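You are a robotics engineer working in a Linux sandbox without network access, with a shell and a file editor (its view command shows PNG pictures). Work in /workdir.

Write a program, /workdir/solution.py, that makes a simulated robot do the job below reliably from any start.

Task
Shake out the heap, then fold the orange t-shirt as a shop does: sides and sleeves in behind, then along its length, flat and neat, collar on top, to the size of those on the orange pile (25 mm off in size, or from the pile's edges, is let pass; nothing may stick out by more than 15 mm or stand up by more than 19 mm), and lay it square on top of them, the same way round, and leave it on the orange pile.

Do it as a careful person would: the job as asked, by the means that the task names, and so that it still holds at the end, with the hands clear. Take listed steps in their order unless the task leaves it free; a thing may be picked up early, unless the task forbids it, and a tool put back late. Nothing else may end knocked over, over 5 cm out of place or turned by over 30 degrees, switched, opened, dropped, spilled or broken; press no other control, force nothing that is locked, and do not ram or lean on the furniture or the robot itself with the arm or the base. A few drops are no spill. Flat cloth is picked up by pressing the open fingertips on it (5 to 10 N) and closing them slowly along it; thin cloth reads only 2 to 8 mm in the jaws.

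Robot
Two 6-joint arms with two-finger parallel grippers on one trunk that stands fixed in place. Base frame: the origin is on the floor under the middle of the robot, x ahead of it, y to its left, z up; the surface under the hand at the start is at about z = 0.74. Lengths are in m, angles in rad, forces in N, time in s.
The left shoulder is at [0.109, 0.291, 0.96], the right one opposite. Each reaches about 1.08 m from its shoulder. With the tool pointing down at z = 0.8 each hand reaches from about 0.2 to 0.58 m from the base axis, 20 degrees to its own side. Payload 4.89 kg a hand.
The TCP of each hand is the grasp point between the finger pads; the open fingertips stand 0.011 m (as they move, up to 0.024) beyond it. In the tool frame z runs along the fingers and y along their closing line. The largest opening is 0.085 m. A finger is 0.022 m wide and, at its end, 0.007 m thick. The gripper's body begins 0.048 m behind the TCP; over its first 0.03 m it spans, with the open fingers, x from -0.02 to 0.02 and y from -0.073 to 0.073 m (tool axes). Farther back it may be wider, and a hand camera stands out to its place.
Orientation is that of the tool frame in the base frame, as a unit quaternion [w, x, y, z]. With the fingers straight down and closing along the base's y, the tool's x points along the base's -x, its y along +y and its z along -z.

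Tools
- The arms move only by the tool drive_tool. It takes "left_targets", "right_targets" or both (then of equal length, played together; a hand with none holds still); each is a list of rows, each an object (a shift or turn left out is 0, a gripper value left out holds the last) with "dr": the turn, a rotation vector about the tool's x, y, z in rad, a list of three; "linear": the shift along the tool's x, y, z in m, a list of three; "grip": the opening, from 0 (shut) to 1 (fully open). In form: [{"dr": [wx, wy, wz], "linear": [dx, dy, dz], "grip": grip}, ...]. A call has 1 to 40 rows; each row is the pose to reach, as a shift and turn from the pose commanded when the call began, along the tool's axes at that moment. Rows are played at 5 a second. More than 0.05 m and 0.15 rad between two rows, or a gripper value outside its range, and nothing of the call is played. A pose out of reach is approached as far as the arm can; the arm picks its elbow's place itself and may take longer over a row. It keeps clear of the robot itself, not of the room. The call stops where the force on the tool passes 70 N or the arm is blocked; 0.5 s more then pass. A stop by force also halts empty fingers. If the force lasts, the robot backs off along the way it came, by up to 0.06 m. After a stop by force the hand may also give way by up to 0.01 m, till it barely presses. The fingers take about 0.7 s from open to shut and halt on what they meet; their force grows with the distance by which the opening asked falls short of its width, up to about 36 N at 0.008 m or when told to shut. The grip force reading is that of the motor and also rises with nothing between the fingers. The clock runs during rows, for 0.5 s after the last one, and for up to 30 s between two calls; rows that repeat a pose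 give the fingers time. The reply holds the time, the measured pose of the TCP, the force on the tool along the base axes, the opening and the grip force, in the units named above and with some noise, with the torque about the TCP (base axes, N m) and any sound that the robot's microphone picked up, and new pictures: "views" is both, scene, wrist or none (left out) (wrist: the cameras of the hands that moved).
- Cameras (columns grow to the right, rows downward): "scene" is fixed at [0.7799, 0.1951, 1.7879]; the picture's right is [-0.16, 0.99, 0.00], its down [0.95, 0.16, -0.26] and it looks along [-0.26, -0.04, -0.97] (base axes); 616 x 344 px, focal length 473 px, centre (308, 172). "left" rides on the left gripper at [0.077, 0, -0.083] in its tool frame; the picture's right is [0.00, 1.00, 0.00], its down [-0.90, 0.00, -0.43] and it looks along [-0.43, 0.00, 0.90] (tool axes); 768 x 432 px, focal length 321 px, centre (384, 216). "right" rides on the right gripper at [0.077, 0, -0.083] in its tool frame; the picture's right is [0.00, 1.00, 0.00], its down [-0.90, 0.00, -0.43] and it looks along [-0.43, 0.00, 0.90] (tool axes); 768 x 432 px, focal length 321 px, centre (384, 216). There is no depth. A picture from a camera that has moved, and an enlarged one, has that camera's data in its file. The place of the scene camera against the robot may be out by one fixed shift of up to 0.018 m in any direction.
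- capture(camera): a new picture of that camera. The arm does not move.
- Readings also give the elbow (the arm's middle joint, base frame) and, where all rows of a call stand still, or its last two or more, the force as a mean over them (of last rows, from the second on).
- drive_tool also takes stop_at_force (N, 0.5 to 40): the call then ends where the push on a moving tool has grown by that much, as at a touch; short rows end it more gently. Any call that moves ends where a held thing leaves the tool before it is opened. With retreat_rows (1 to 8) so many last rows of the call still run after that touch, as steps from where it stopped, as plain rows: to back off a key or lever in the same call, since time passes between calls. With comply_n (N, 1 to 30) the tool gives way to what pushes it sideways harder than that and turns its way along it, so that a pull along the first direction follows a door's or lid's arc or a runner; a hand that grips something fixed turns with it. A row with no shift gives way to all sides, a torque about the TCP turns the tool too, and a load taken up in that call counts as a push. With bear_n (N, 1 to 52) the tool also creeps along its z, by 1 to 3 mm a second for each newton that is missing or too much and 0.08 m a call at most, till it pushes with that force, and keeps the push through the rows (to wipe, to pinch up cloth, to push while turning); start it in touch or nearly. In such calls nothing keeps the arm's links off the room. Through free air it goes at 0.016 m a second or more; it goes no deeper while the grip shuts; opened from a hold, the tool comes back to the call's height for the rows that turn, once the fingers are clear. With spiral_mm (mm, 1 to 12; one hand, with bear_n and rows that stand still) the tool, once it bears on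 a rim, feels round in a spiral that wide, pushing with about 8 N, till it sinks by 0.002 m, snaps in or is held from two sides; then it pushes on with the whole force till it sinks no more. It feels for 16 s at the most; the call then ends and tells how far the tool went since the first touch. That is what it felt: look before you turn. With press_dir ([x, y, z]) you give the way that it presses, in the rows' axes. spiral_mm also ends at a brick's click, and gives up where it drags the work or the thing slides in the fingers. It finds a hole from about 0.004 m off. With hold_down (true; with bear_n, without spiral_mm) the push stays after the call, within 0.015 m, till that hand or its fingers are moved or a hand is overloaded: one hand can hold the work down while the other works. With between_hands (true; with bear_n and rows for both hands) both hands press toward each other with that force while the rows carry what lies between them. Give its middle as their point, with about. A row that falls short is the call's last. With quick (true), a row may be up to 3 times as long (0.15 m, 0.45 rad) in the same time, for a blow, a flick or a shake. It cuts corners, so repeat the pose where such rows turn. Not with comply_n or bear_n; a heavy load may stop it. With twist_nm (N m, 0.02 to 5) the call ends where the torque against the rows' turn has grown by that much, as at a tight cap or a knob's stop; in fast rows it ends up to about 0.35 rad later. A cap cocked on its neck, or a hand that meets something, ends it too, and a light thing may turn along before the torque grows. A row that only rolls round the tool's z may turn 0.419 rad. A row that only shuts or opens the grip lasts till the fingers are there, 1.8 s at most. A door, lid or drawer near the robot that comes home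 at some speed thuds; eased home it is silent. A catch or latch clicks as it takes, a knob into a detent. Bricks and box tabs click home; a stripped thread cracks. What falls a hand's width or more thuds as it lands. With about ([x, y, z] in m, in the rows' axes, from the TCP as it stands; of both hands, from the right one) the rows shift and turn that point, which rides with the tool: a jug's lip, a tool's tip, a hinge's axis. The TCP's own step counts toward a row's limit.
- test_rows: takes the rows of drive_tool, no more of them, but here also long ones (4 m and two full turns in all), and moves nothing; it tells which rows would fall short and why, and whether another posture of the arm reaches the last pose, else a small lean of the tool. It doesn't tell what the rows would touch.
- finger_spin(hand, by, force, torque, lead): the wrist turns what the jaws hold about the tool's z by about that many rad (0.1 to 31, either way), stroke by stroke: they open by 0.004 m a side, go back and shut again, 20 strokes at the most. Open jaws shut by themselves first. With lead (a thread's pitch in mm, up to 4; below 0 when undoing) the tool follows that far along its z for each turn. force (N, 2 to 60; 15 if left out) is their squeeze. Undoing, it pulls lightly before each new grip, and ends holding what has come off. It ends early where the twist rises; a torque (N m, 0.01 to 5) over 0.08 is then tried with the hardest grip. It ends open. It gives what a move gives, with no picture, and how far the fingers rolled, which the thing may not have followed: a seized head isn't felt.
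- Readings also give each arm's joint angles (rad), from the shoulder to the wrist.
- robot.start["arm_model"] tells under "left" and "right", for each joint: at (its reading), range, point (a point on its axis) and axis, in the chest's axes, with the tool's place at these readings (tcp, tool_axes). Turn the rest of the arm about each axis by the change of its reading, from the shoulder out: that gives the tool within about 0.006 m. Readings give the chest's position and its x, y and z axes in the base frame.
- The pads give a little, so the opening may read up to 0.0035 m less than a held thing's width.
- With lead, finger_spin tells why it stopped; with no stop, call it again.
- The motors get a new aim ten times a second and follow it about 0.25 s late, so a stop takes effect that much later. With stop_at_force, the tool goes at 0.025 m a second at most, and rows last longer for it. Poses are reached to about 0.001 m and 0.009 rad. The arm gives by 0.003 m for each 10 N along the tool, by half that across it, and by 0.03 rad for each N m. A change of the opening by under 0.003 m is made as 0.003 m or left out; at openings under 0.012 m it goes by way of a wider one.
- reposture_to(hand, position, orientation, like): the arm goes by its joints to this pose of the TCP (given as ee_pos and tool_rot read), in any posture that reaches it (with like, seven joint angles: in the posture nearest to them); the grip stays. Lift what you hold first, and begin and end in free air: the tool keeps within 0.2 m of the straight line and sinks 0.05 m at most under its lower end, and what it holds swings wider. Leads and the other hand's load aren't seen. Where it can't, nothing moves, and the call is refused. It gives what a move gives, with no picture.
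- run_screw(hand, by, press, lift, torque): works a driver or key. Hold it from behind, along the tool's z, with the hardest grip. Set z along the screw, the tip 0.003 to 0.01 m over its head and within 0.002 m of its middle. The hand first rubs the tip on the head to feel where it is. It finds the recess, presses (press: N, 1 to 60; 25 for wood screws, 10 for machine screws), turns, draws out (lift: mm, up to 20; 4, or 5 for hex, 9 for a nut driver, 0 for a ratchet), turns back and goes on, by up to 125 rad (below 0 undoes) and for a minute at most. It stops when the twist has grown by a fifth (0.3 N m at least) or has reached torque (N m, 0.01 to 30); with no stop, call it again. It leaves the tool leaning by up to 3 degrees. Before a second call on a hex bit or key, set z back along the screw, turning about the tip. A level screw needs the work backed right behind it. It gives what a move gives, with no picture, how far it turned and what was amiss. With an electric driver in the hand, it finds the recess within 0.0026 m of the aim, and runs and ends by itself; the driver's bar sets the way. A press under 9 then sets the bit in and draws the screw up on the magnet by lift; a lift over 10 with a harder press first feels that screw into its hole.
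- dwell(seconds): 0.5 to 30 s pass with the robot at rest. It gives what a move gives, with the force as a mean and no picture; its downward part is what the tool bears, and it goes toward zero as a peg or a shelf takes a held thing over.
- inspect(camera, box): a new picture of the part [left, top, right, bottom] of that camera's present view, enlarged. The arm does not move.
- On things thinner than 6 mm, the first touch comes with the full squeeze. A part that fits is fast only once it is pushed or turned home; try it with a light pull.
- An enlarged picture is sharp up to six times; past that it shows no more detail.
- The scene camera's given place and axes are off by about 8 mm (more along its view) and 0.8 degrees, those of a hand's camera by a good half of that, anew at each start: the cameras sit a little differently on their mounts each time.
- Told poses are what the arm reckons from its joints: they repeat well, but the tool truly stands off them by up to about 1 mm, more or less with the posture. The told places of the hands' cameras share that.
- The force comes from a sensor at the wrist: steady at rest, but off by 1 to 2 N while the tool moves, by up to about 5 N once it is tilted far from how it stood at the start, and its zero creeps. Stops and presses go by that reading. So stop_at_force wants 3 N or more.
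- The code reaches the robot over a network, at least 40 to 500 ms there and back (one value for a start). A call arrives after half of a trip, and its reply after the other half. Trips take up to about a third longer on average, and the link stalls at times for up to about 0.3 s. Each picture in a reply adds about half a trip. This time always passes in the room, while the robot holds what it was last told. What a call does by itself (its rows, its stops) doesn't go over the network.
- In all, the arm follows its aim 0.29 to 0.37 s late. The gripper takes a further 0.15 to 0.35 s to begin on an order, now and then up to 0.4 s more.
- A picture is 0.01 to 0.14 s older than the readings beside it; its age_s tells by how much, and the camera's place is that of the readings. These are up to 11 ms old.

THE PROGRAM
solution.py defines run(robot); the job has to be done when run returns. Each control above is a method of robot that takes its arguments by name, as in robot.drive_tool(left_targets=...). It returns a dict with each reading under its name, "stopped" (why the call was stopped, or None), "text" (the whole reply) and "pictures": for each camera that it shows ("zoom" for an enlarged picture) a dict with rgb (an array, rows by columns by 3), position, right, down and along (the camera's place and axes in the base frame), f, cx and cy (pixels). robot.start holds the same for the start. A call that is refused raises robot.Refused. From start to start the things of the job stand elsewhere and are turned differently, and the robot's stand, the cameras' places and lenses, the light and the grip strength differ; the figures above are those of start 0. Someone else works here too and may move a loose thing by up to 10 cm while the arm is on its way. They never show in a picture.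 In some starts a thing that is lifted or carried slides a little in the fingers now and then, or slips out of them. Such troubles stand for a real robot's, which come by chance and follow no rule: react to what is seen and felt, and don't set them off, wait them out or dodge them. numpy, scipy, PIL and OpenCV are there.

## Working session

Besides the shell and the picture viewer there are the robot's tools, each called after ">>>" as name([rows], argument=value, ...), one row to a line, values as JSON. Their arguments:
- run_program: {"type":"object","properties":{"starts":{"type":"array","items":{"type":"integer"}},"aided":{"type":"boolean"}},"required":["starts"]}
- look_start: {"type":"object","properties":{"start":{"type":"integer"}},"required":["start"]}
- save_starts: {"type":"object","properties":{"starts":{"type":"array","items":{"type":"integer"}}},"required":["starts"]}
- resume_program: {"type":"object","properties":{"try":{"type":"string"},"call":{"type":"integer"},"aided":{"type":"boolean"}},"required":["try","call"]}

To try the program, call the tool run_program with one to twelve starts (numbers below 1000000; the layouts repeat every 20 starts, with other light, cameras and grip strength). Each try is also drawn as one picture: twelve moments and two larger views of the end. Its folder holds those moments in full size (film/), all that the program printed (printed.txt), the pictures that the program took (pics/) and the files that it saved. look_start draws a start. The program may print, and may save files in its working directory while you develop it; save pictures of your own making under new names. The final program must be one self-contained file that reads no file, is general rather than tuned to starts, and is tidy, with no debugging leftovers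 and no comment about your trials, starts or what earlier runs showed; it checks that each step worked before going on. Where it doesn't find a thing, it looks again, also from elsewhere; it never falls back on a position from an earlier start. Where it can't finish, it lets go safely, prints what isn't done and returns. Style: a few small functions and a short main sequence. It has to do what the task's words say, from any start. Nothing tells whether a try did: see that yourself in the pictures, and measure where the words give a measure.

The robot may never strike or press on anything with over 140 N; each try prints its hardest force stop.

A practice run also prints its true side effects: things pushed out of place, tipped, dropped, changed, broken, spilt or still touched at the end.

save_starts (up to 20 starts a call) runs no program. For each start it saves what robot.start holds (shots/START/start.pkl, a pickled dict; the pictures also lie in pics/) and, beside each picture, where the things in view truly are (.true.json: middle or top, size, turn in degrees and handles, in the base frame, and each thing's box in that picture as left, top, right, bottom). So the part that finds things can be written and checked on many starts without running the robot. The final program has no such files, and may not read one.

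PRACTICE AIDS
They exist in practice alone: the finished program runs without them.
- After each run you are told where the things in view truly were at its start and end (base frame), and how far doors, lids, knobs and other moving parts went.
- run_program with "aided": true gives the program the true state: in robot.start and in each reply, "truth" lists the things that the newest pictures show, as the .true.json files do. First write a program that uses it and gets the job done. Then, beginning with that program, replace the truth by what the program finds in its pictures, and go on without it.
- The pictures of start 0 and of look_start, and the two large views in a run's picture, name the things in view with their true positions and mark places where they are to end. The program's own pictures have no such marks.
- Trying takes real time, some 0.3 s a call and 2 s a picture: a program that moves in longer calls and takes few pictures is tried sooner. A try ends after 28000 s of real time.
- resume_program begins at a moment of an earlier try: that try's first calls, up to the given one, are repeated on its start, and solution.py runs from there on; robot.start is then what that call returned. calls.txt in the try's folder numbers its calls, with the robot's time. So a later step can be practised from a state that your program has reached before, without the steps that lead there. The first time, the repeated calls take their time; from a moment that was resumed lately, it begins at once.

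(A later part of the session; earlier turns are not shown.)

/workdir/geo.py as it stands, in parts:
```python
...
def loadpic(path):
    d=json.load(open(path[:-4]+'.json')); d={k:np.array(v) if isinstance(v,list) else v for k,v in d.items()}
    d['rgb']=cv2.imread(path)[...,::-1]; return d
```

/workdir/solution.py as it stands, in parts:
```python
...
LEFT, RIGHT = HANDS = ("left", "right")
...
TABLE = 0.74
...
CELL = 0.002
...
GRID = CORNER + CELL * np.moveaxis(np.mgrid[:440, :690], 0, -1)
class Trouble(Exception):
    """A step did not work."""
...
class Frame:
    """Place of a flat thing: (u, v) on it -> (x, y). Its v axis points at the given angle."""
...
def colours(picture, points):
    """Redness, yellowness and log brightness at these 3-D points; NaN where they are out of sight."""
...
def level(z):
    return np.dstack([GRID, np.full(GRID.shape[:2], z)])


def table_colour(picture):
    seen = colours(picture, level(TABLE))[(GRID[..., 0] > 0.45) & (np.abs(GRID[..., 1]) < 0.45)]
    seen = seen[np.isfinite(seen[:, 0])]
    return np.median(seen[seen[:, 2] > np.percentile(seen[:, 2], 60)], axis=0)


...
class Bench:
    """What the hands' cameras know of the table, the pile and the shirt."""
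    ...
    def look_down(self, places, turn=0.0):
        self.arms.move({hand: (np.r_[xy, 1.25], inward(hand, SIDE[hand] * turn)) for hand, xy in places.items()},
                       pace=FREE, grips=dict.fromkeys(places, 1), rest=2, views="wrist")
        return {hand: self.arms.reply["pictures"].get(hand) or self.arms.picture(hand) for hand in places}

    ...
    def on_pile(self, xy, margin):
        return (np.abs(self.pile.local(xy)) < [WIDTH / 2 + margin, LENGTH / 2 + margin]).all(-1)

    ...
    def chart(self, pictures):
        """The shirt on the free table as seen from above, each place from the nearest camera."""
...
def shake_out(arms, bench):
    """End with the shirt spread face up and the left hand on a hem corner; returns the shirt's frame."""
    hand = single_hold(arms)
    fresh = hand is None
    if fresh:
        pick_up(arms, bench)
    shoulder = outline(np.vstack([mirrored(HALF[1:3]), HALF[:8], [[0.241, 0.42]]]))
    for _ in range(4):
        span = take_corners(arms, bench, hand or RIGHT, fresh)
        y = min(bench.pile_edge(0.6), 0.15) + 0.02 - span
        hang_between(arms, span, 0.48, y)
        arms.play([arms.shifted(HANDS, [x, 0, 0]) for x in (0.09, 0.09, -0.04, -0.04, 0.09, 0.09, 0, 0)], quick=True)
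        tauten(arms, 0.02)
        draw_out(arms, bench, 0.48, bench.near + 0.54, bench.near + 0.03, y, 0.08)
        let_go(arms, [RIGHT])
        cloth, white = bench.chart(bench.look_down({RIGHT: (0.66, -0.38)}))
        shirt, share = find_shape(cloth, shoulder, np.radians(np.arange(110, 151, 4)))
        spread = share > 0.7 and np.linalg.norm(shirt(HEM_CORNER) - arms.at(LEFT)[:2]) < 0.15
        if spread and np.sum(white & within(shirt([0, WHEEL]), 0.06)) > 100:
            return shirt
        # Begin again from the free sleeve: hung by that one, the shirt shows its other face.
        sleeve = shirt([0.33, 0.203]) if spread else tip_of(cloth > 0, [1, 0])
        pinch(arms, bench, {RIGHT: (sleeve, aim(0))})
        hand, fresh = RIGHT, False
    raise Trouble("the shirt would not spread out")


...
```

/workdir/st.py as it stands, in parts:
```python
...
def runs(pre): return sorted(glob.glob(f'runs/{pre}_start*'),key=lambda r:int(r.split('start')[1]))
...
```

>>> run_program(starts=[627,631,635,636,637,647,651,655,656,657,667,671], aided=false)

```text
start 627: the program ran to its end; ended at 211 s after 88 calls; force stops 0; side effects: none; picture: runs/021_start627/film.png
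truly, at the start (base frame, m): orange pile top [0.584, 0.347, 0.79], turned -84.0 degrees; orange t-shirt middle [0.616, -0.133, 0.784], its own corners (two of the hem, then the upper outer ends) [[0.71, -0.125, 0.743], [0.606, -0.151, 0.742], [0.697, -0.007, 0.752], [0.685, -0.192, 0.741]], the middle of its top edge [0.507, -0.101, 0.744], 12% lying open; folded orange t-shirt middle [0.578, 0.342, 0.775], turned -83.0 degrees; folded orange t-shirt middle [0.592, 0.355, 0.755], turned -85.0 degrees; shirt board middle [0.584, 0.347, 0.743], turned -84.0 degrees; polishing cloth middle [0.715, 0.607, 0.759], its own corners [[0.86, 0.567, 0.741], [0.738, 0.556, 0.741], [0.621, 0.708, 0.758], [0.714, 0.569, 0.782]], 23% lying open
truly, at the end (base frame, m): orange pile top [0.584, 0.347, 0.79], turned -84.0 degrees; orange t-shirt middle [0.566, 0.343, 0.799], its own corners (two of the hem, then the upper outer ends) [[0.677, 0.397, 0.789], [0.684, 0.298, 0.796], [0.656, 0.351, 0.806], [0.681, 0.365, 0.801]], the middle of its top edge [0.754, 0.357, 0.787], 29% lying open
The shirt lies folded on the orange pile.

start 631: the program ran to its end; ended at 219 s after 89 calls; force stops 0; side effects: none; picture: runs/021_start631/film.png
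truly, at the start (base frame, m): orange pile top [0.558, 0.331, 0.79], turned -89.0 degrees; orange t-shirt middle [0.616, -0.132, 0.784], its own corners (two of the hem, then the upper outer ends) [[0.71, -0.124, 0.743], [0.606, -0.151, 0.742], [0.697, -0.007, 0.752], [0.685, -0.192, 0.741]], the middle of its top edge [0.507, -0.101, 0.744], 12% lying open; folded orange t-shirt middle [0.551, 0.327, 0.775], turned -87.0 degrees; polishing cloth middle [0.715, 0.607, 0.759], its own corners [[0.86, 0.567, 0.741], [0.738, 0.556, 0.741], [0.621, 0.708, 0.758], [0.713, 0.57, 0.782]], 23% lying open; folded orange t-shirt middle [0.567, 0.334, 0.755], turned -90.0 degrees; shirt board middle [0.558, 0.331, 0.743], turned -89.0 degrees
truly, at the end (base frame, m): orange pile top [0.558, 0.331, 0.79], turned -89.0 degrees; orange t-shirt middle [0.54, 0.326, 0.799], its own corners (two of the hem, then the upper outer ends) [[0.661, 0.387, 0.797], [0.653, 0.279, 0.792], [0.627, 0.312, 0.793], [0.639, 0.315, 0.804]], the middle of its top edge [0.733, 0.317, 0.787], 30% lying open
The shirt lies folded on the orange pile.

start 635: the program ran to its end; ended at 216 s after 88 calls; force stops 0; side effects: none; picture: runs/021_start635/film.png
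truly, at the start (base frame, m): orange pile top [0.577, 0.22, 0.79], turned -95.0 degrees; orange t-shirt middle [0.616, -0.133, 0.784], its own corners (two of the hem, then the upper outer ends) [[0.71, -0.125, 0.743], [0.606, -0.151, 0.742], [0.697, -0.007, 0.752], [0.685, -0.192, 0.741]], the middle of its top edge [0.507, -0.101, 0.744], 12% lying open; folded orange t-shirt middle [0.57, 0.217, 0.775], turned -94.0 degrees; folded orange t-shirt middle [0.587, 0.215, 0.755], turned -96.0 degrees; shirt board middle [0.577, 0.22, 0.743], turned -95.0 degrees
truly, at the end (base frame, m): orange pile top [0.577, 0.22, 0.79], turned -95.0 degrees; orange t-shirt middle [0.554, 0.222, 0.799], its own corners (two of the hem, then the upper outer ends) [[0.711, 0.307, 0.79], [0.666, 0.148, 0.787], [0.659, 0.211, 0.792], [0.644, 0.209, 0.809]], the middle of its top edge [0.739, 0.231, 0.787], 29% lying open
The shirt lies folded on the orange pile.

start 636: the program ran to its end; ended at 234 s after 90 calls; force stops 0; side effects: none; picture: runs/021_start636/film.png
truly, at the start (base frame, m): orange pile top [0.572, 0.356, 0.79], turned -94.0 degrees; orange t-shirt middle [0.616, -0.133, 0.784], its own corners (two of the hem, then the upper outer ends) [[0.71, -0.125, 0.743], [0.606, -0.151, 0.742], [0.697, -0.007, 0.752], [0.685, -0.192, 0.741]], the middle of its top edge [0.507, -0.101, 0.744], 12% lying open; folded orange t-shirt middle [0.565, 0.352, 0.775], turned -93.0 degrees; folded orange t-shirt middle [0.582, 0.351, 0.755], turned -96.0 degrees; shirt board middle [0.572, 0.356, 0.743], turned -94.0 degrees; polishing cloth middle [0.715, 0.607, 0.759], its own corners [[0.86, 0.567, 0.741], [0.738, 0.556, 0.741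], [0.621, 0.708, 0.758], [0.714, 0.569, 0.782]], 23% lying open
truly, at the end (base frame, m): orange pile top [0.572, 0.356, 0.79], turned -94.0 degrees; orange t-shirt middle [0.551, 0.355, 0.8], its own corners (two of the hem, then the upper outer ends) [[0.671, 0.404, 0.794], [0.677, 0.311, 0.787], [0.622, 0.369, 0.801], [0.652, 0.333, 0.807]], the middle of its top edge [0.741, 0.334, 0.787], 29% lying open
The shirt lies folded on the orange pile.

start 637: the program ran to its end; ended at 229 s after 90 calls; force stops 0; side effects: none; picture: runs/021_start637/film.png
truly, at the start (base frame, m): orange pile top [0.567, 0.266, 0.79], turned -90.0 degrees; orange t-shirt middle [0.616, -0.133, 0.784], its own corners (two of the hem, then the upper outer ends) [[0.71, -0.125, 0.743], [0.606, -0.151, 0.742], [0.697, -0.007, 0.752], [0.685, -0.192, 0.741]], the middle of its top edge [0.507, -0.101, 0.744], 12% lying open; folded orange t-shirt middle [0.561, 0.262, 0.775], turned -89.0 degrees; folded orange t-shirt middle [0.578, 0.267, 0.755], turned -92.0 degrees; shirt board middle [0.567, 0.266, 0.743], turned -90.0 degrees; polishing cloth middle [0.715, 0.607, 0.759], its own corners [[0.86, 0.567, 0.741], [0.738, 0.556, 0.741], [0.621, 0.708, 0.758], [0.714, 0.569, 0.782]], 23% lying open
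truly, at the end (base frame, m): orange pile top [0.567, 0.266, 0.79], turned -90.0 degrees; orange t-shirt middle [0.54, 0.272, 0.8], its own corners (two of the hem, then the upper outer ends) [[0.695, 0.365, 0.79], [0.652, 0.224, 0.791], [0.631, 0.298, 0.79], [0.635, 0.235, 0.81]], the middle of its top edge [0.724, 0.279, 0.787], 28% lying open
Trouble: the shirt sticks out over the pile's edge
Not done: the shirt does not lie neatly folded on the orange pile.

start 647: the program ran to its end; ended at 210 s after 87 calls; force stops 0; side effects: none; picture: runs/021_start647/film.png
truly, at the start (base frame, m): orange pile top [0.583, 0.347, 0.79], turned -84.0 degrees; orange t-shirt middle [0.616, -0.132, 0.784], its own corners (two of the hem, then the upper outer ends) [[0.71, -0.124, 0.743], [0.606, -0.151, 0.742], [0.697, -0.007, 0.752], [0.685, -0.192, 0.741]], the middle of its top edge [0.507, -0.101, 0.744], 12% lying open; folded orange t-shirt middle [0.577, 0.342, 0.775], turned -83.0 degrees; folded orange t-shirt middle [0.592, 0.355, 0.755], turned -85.0 degrees; polishing cloth middle [0.715, 0.607, 0.759], its own corners [[0.86, 0.567, 0.741], [0.738, 0.556, 0.741], [0.621, 0.708, 0.758], [0.713, 0.57, 0.782]], 23% lying open; shirt board middle [0.583, 0.347, 0.743], turned -84.0 degrees
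truly, at the end (base frame, m): orange pile top [0.583, 0.347, 0.79], turned -84.0 degrees; orange t-shirt middle [0.563, 0.337, 0.801], its own corners (two of the hem, then the upper outer ends) [[0.674, 0.451, 0.803], [0.69, 0.308, 0.795], [0.657, 0.378, 0.792], [0.638, 0.325, 0.817]], the middle of its top edge [0.743, 0.365, 0.787], 28% lying open
The shirt lies folded on the orange pile.

start 651: the program ran to its end; ended at 216 s after 87 calls; force stops 0; side effects: none; picture: runs/021_start651/film.png
truly, at the start (base frame, m): orange pile top [0.558, 0.331, 0.79], turned -89.0 degrees; orange t-shirt middle [0.616, -0.133, 0.784], its own corners (two of the hem, then the upper outer ends) [[0.71, -0.125, 0.743], [0.606, -0.151, 0.742], [0.697, -0.007, 0.752], [0.685, -0.192, 0.741]], the middle of its top edge [0.507, -0.101, 0.744], 12% lying open; folded orange t-shirt middle [0.551, 0.327, 0.775], turned -87.0 degrees; folded orange t-shirt middle [0.567, 0.334, 0.755], turned -90.0 degrees; shirt board middle [0.558, 0.331, 0.743], turned -89.0 degrees; polishing cloth middle [0.715, 0.607, 0.759], its own corners [[0.86, 0.567, 0.741], [0.738, 0.556, 0.741], [0.621, 0.708, 0.758], [0.714, 0.569, 0.782]], 23% lying open
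truly, at the end (base frame, m): orange pile top [0.558, 0.331, 0.79], turned -89.0 degrees; orange t-shirt middle [0.545, 0.333, 0.8], its own corners (two of the hem, then the upper outer ends) [[0.66, 0.406, 0.789], [0.668, 0.276, 0.798], [0.612, 0.327, 0.804], [0.662, 0.335, 0.793]], the middle of its top edge [0.738, 0.328, 0.787], 30% lying open
The shirt lies folded on the orange pile.

start 655: the program ran to its end; ended at 256 s after 94 calls; force stops 0; side effects: none; picture: runs/021_start655/film.png
truly, at the start (base frame, m): orange pile top [0.577, 0.22, 0.79], turned -95.0 degrees; orange t-shirt middle [0.616, -0.133, 0.784], its own corners (two of the hem, then the upper outer ends) [[0.71, -0.125, 0.743], [0.606, -0.151, 0.742], [0.697, -0.007, 0.752], [0.685, -0.192, 0.741]], the middle of its top edge [0.507, -0.101, 0.744], 12% lying open; folded orange t-shirt middle [0.57, 0.217, 0.775], turned -94.0 degrees; folded orange t-shirt middle [0.587, 0.215, 0.755], turned -96.0 degrees; polishing cloth middle [0.715, 0.607, 0.759], its own corners [[0.86, 0.567, 0.741], [0.738, 0.556, 0.741], [0.621, 0.708, 0.758], [0.714, 0.569, 0.782]], 23% lying open; shirt board middle [0.577, 0.22, 0.743], turned -95.0 degrees
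truly, at the end (base frame, m): orange pile top [0.577, 0.22, 0.79], turned -95.0 degrees; orange t-shirt middle [0.557, 0.223, 0.798], its own corners (two of the hem, then the upper outer ends) [[0.685, 0.27, 0.792], [0.686, 0.186, 0.801], [0.634, 0.238, 0.79], [0.675, 0.207, 0.801]], the middle of its top edge [0.741, 0.191, 0.787], 29% lying open
Trouble: the shirt sticks out over the pile's edge
Not done: the shirt does not lie neatly folded on the orange pile.

start 656: the program ran to its end; ended at 92 s after 38 calls; force stops 0; side effects: ts shirt on the floor; picture: runs/021_start656/film.png
truly, at the start (base frame, m): orange pile top [0.572, 0.356, 0.79], turned -94.0 degrees; orange t-shirt middle [0.616, -0.133, 0.784], its own corners (two of the hem, then the upper outer ends) [[0.71, -0.125, 0.743], [0.606, -0.151, 0.742], [0.697, -0.007, 0.752], [0.685, -0.192, 0.741]], the middle of its top edge [0.507, -0.101, 0.744], 12% lying open; folded orange t-shirt middle [0.565, 0.352, 0.775], turned -93.0 degrees; folded orange t-shirt middle [0.582, 0.351, 0.755], turned -96.0 degrees; shirt board middle [0.572, 0.356, 0.743], turned -94.0 degrees; polishing cloth middle [0.715, 0.607, 0.759], its own corners [[0.86, 0.567, 0.741], [0.738, 0.556, 0.741], [0.621, 0.708, 0.758], [0.714, 0.569, 0.782]], 23% lying open
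truly, at the end (base frame, m): orange pile top [0.572, 0.36, 0.79], turned -94.0 degrees; orange t-shirt middle [0.267, -0.174, 0.026], its own corners (two of the hem, then the upper outer ends) [[0.127, -0.475, 0.002], [0.291, -0.293, 0.011], [0.31, 0.009, 0.001], [0.286, -0.169, 0.001]], the middle of its top edge [0.391, -0.08, 0.006], 22% lying open
Trouble: stopped in row 9 (right hand): the arm was blocked; the commanded pose is now the measured one
Not done: the shirt does not lie neatly folded on the orange pile.

start 657: the program ran to its end; ended at 217 s after 89 calls; force stops 0; side effects: none; picture: runs/021_start657/film.png
truly, at the start (base frame, m): orange pile top [0.567, 0.266, 0.79], turned -90.0 degrees; orange t-shirt middle [0.616, -0.133, 0.784], its own corners (two of the hem, then the upper outer ends) [[0.71, -0.125, 0.743], [0.606, -0.151, 0.742], [0.697, -0.007, 0.752], [0.685, -0.192, 0.741]], the middle of its top edge [0.507, -0.101, 0.744], 12% lying open; folded orange t-shirt middle [0.561, 0.262, 0.775], turned -89.0 degrees; folded orange t-shirt middle [0.578, 0.267, 0.755], turned -92.0 degrees; shirt board middle [0.567, 0.266, 0.743], turned -90.0 degrees
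truly, at the end (base frame, m): orange pile top [0.567, 0.266, 0.79], turned -90.0 degrees; orange t-shirt middle [0.556, 0.264, 0.798], its own corners (two of the hem, then the upper outer ends) [[0.66, 0.338, 0.787], [0.685, 0.229, 0.789], [0.63, 0.27, 0.797], [0.678, 0.265, 0.797]], the middle of its top edge [0.746, 0.245, 0.787], 30% lying open
The shirt lies folded on the orange pile.

start 667: the program ran to its end; ended at 229 s after 89 calls; force stops 0; side effects: none; picture: runs/021_start667/film.png
truly, at the start (base frame, m): orange pile top [0.584, 0.347, 0.79], turned -84.0 degrees; orange t-shirt middle [0.616, -0.133, 0.784], its own corners (two of the hem, then the upper outer ends) [[0.71, -0.125, 0.743], [0.606, -0.151, 0.742], [0.697, -0.007, 0.752], [0.685, -0.192, 0.741]], the middle of its top edge [0.507, -0.101, 0.744], 12% lying open; folded orange t-shirt middle [0.578, 0.342, 0.775], turned -83.0 degrees; polishing cloth middle [0.715, 0.607, 0.759], its own corners [[0.86, 0.567, 0.741], [0.738, 0.556, 0.741], [0.621, 0.708, 0.758], [0.714, 0.569, 0.782]], 23% lying open; folded orange t-shirt middle [0.592, 0.355, 0.755], turned -85.0 degrees; shirt board middle [0.584, 0.347, 0.743], turned -84.0 degrees
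truly, at the end (base frame, m): orange pile top [0.584, 0.347, 0.79], turned -84.0 degrees; orange t-shirt middle [0.562, 0.341, 0.8], its own corners (two of the hem, then the upper outer ends) [[0.675, 0.428, 0.787], [0.681, 0.282, 0.801], [0.668, 0.308, 0.804], [0.651, 0.352, 0.799]], the middle of its top edge [0.752, 0.361, 0.787], 29% lying open
The shirt lies folded on the orange pile.

start 671: the program ran to its end; ended at 223 s after 89 calls; force stops 0; side effects: none; picture: runs/021_start671/film.png
truly, at the start (base frame, m): orange pile top [0.558, 0.331, 0.79], turned -89.0 degrees; orange t-shirt middle [0.616, -0.133, 0.784], its own corners (two of the hem, then the upper outer ends) [[0.71, -0.125, 0.743], [0.606, -0.151, 0.742], [0.697, -0.007, 0.752], [0.685, -0.192, 0.741]], the middle of its top edge [0.507, -0.101, 0.744], 12% lying open; folded orange t-shirt middle [0.551, 0.327, 0.775], turned -87.0 degrees; folded orange t-shirt middle [0.567, 0.334, 0.755], turned -90.0 degrees; shirt board middle [0.558, 0.331, 0.743], turned -89.0 degrees; polishing cloth middle [0.715, 0.607, 0.759], its own corners [[0.86, 0.567, 0.741], [0.738, 0.556, 0.741], [0.621, 0.708, 0.758], [0.714, 0.569, 0.782]], 23% lying open
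truly, at the end (base frame, m): orange pile top [0.558, 0.331, 0.79], turned -89.0 degrees; orange t-shirt middle [0.541, 0.329, 0.799], its own corners (two of the hem, then the upper outer ends) [[0.665, 0.36, 0.789], [0.662, 0.281, 0.791], [0.63, 0.305, 0.793], [0.662, 0.287, 0.799]], the middle of its top edge [0.73, 0.343, 0.787], 28% lying open
The shirt lies folded on the orange pile.
```

```bash
cd /workdir && cp clean_021.py solution.py && python -c "import solution; print(solution.PATIENCE)" && grep -c 'DBG\|development' solution.py; timeout 60 python chk2.py 021; timeout 60 python fin3.py 021 last; tail -12 runs/021_start656/calls.txt; ls runs/021_start656/pics | tail -12
```

```text
1100
0
021 627 (110, 111) [  1. -14.] 4.001 [142 143 143 144] 0.142 0.822 ok
021 631 (112, 113) [-12.  -5.] 3.353 [149 149 150 150] 0.138 0.824 ok
021 635 (110, 111) [13. -4.] -2.51 [151 151 151 151] 0.147 0.829 ok
021 636 (114, 115) [-6. -8.] -0.201 [140 140 140 140] 0.136 0.823 ok
021 637 (112, 113) [12.  7.] 4.263 [153 154 154 154] 0.142 0.83 the shirt sticks out over the pile's edge
021 647 (109, 111) [-8. -6.] -2.787 [147 147 147 148] 0.137 0.832 ok
021 651 (109, 111) [ -1. -11.] 3.428 [151 152 152 152] 0.139 0.831 ok
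021 655 (118, 119) [-7. -8.] 5.084 [158 158 159 160] 0.149 0.824 the shirt sticks out over the pile's edge
021 657 (112, 113) [-12. -12.] 2.93 [149 150 151 152] 0.141 0.824 ok
021 667 (113, 114) [15. -8.] 4.857 [147 148 148 148] 0.14 0.822 ok
021 671 (114, 115) [ 12. -12.] 1.647 [149 149 149 150] 0.133 0.831 ok
27 64.8 s drive_tool
28 66.3 s drive_tool
29 67.7 s drive_tool
30 69.3 s drive_tool
31 73.6 s drive_tool
32 76.4 s drive_tool
33 78.3 s drive_tool
34 81.4 s drive_tool
35 83.0 s dwell
36 86.6 s drive_tool
37 89.2 s drive_tool
38 91.7 s drive_tool
015_left.json
015_left.png
015_right.json
015_right.png
027_left.json
027_left.png
028_left.json
028_left.png
028_right.json
028_right.png
044_right.json
044_right.png
```

View /workdir/runs/021_start656/film.png

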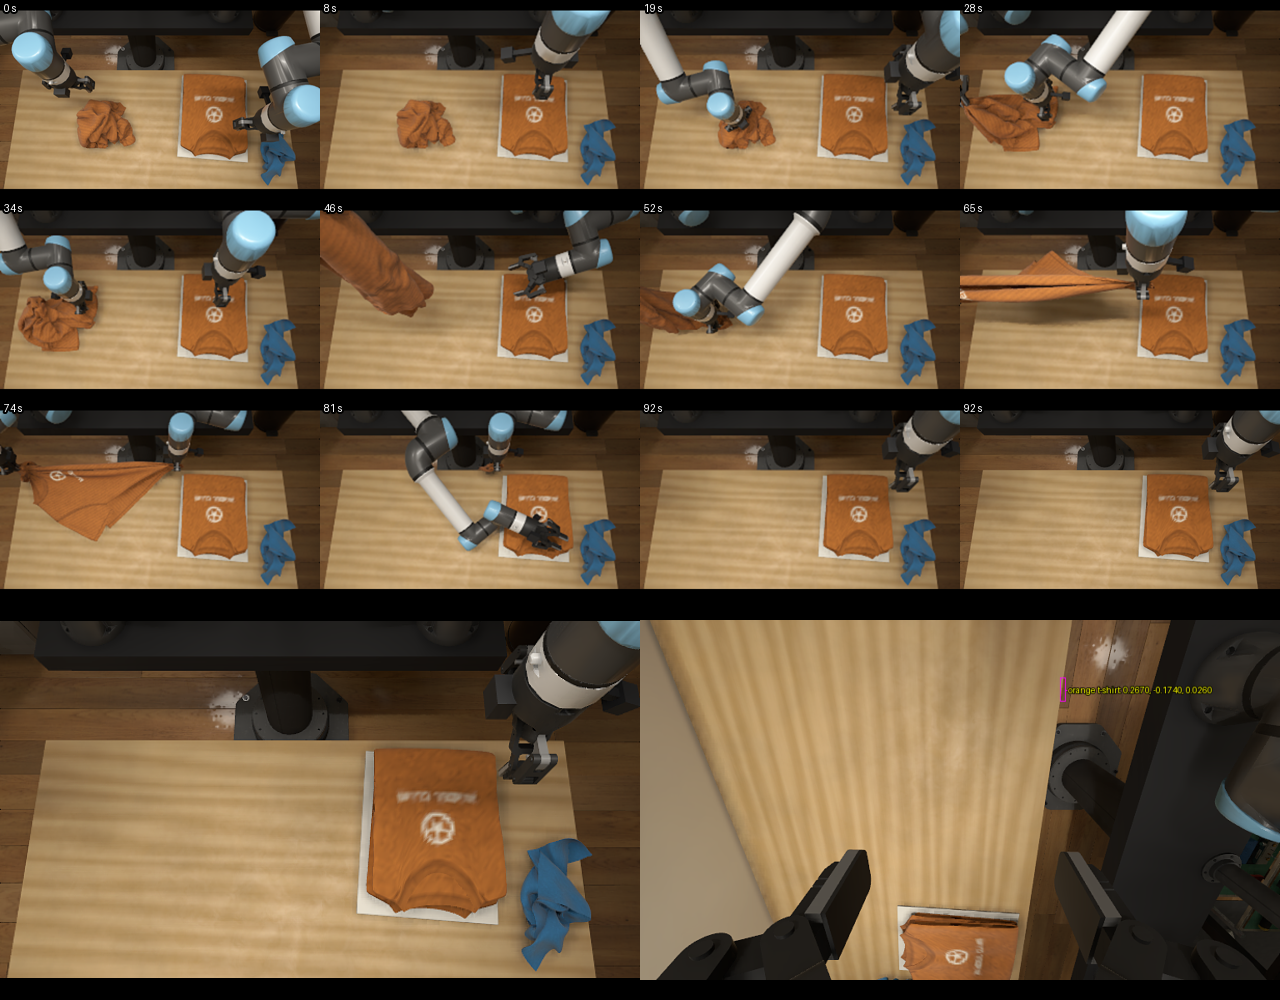

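View /workdir/v/a.png

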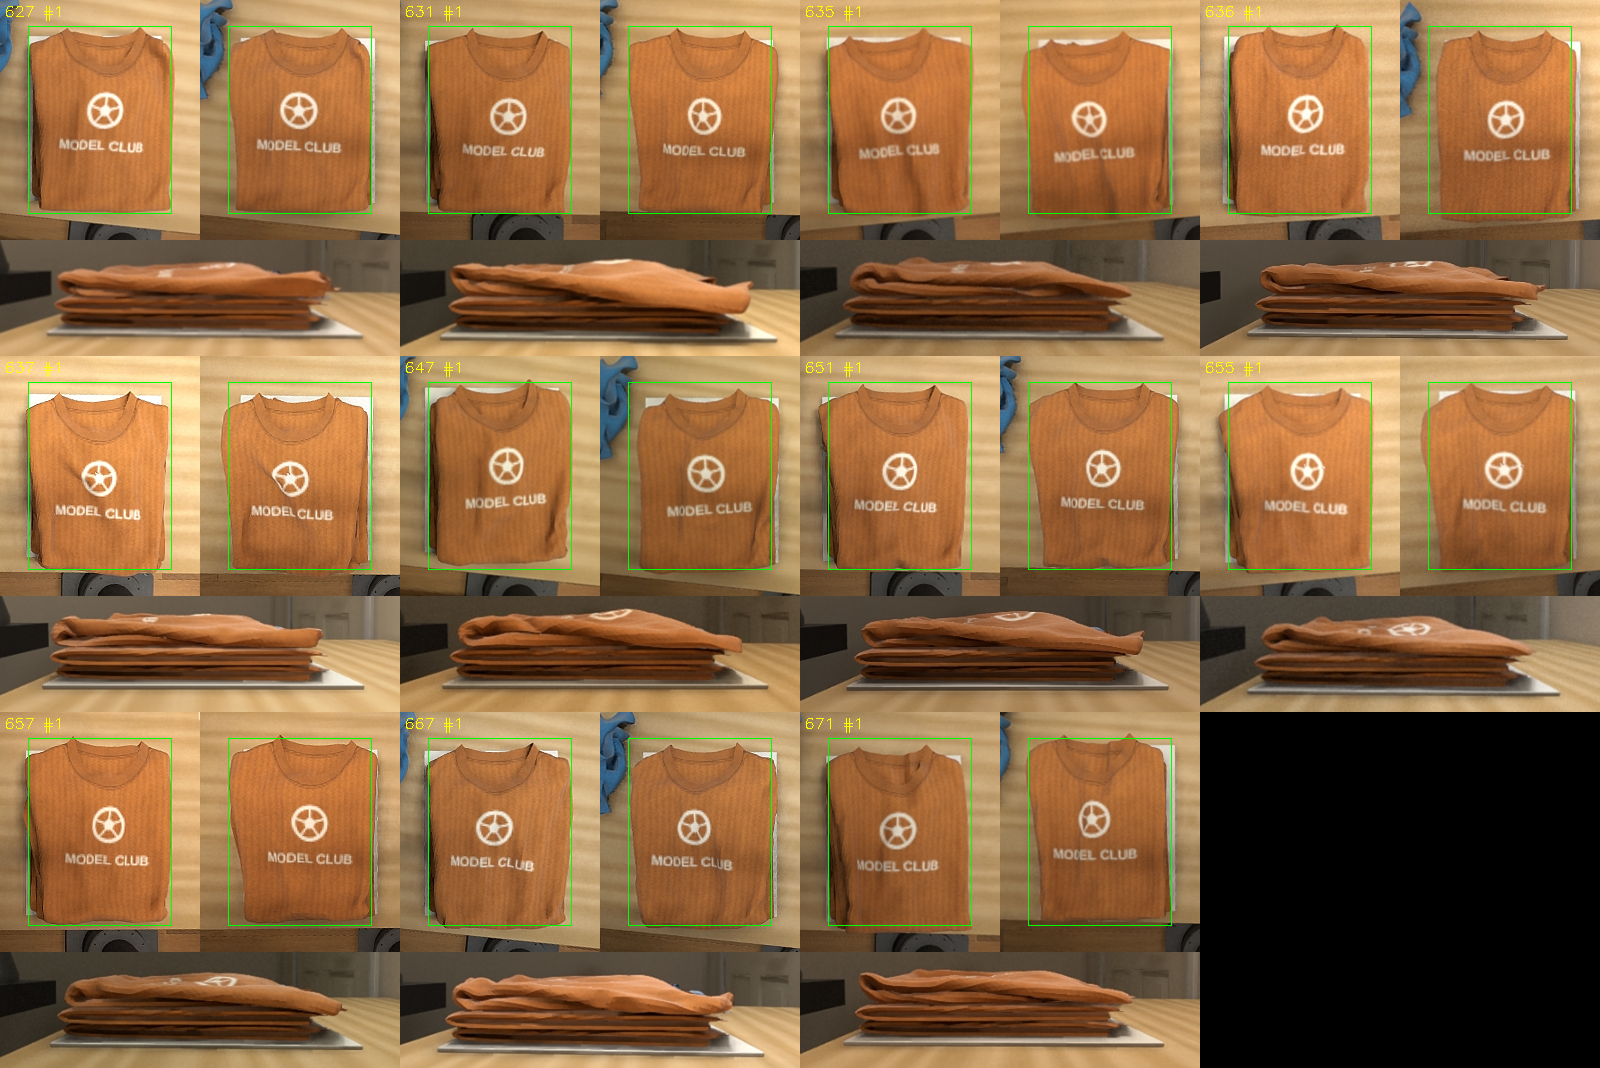

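View /workdir/runs/021_start656/pics/044_right.png

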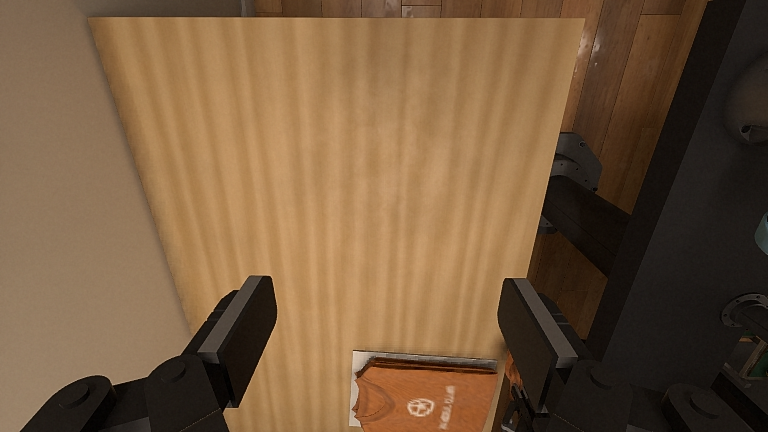

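```bash
cd /workdir && cmp solution.py clean_021.py && diff clean_020.py solution.py
```

```text
724c724
<         return abreast(pile([0.006, v - fold / 2 - 0.01]), PILE_TOP + height + TIP, span, squared, tilts)
---
>         return abreast(pile([0, v - fold / 2 - 0.01]), PILE_TOP + height + TIP, span, squared, tilts)
782c782
< ATTEMPTS, PATIENCE = 8, 800             # no new attempt is begun after so many seconds
---
> ATTEMPTS, PATIENCE = 8, 1100            # no new attempt is begun after so many seconds
```

```bash
cd /workdir && python - <<'E'
s=open('clean_021.py').read()
a="        cloth, white = bench.chart(bench.look_down({RIGHT: (0.66, -0.38)}))\n"
assert s.count(a)==1
open('clean_022.py','w').write(s.replace(a,a+"        if np.sum((cloth > 0) & ~bench.on_pile(GRID, 0.15)) * CELL ** 2 < 0.01:\n            raise Trouble(\"the shirt slid off the table\")\n"))
E
cat > guard.py <<'E'
from edges import *
import clean_022
fired=[]; areas=[]
for r in runs('021')+runs('020'):
    s=r.split('start')[1]
    th=json.load(open(f'shots/{int(s)%20}/pics/000_scene.true.json'))['things']
    b=Bench.__new__(Bench); b.pile=Frame(th[0]['top'][:2],np.radians(th[0]['yaw']+270))
    p=loadpic(f'{r}/pics/001_right.png'); b.table={RIGHT:table_colour(p)}
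    wood=(np.abs(colours(p,level(TABLE))-b.table[RIGHT])<[.1,.15,.5]).all(-1); x,y=GRID[:,0,0],GRID[0,:,1]
    b.near=x[np.argmax(wood[:,(y>-.48)&(y<-.3)].mean(1)>.5)]; b.right=y[np.argmax(wood[(x>.45)&(x<.95)].mean(0)>.5)]
    for f in sorted(glob.glob(r+'/pics/*_right.json')):
        if np.linalg.norm(np.array(json.load(open(f))['position'])-[.66,-.457,1.333])<.015:
            c,_=b.chart({RIGHT:loadpic(f[:-5]+'.png')}); A=np.sum((c>0)&~b.on_pile(GRID,.15))*CELL**2
            areas.append(round(float(A),3))
            if A<.01: fired.append(s)
print(len(areas),sorted(areas)[:6],fired)
sys.exit(0 if fired==['656'] and len(areas)>20 else 1)
E
timeout 45 python guard.py && cp clean_022.py solution.py; diff clean_021.py solution.py; python -c "import solution; print('imports', solution.PATIENCE)"
```

```text
82 [0.0, 0.038, 0.077, 0.077, 0.078, 0.093] ['656']
613a614,615
>         if np.sum((cloth > 0) & ~bench.on_pile(GRID, 0.15)) * CELL ** 2 < 0.01:
>             raise Trouble("the shirt slid off the table")
imports 1100
```

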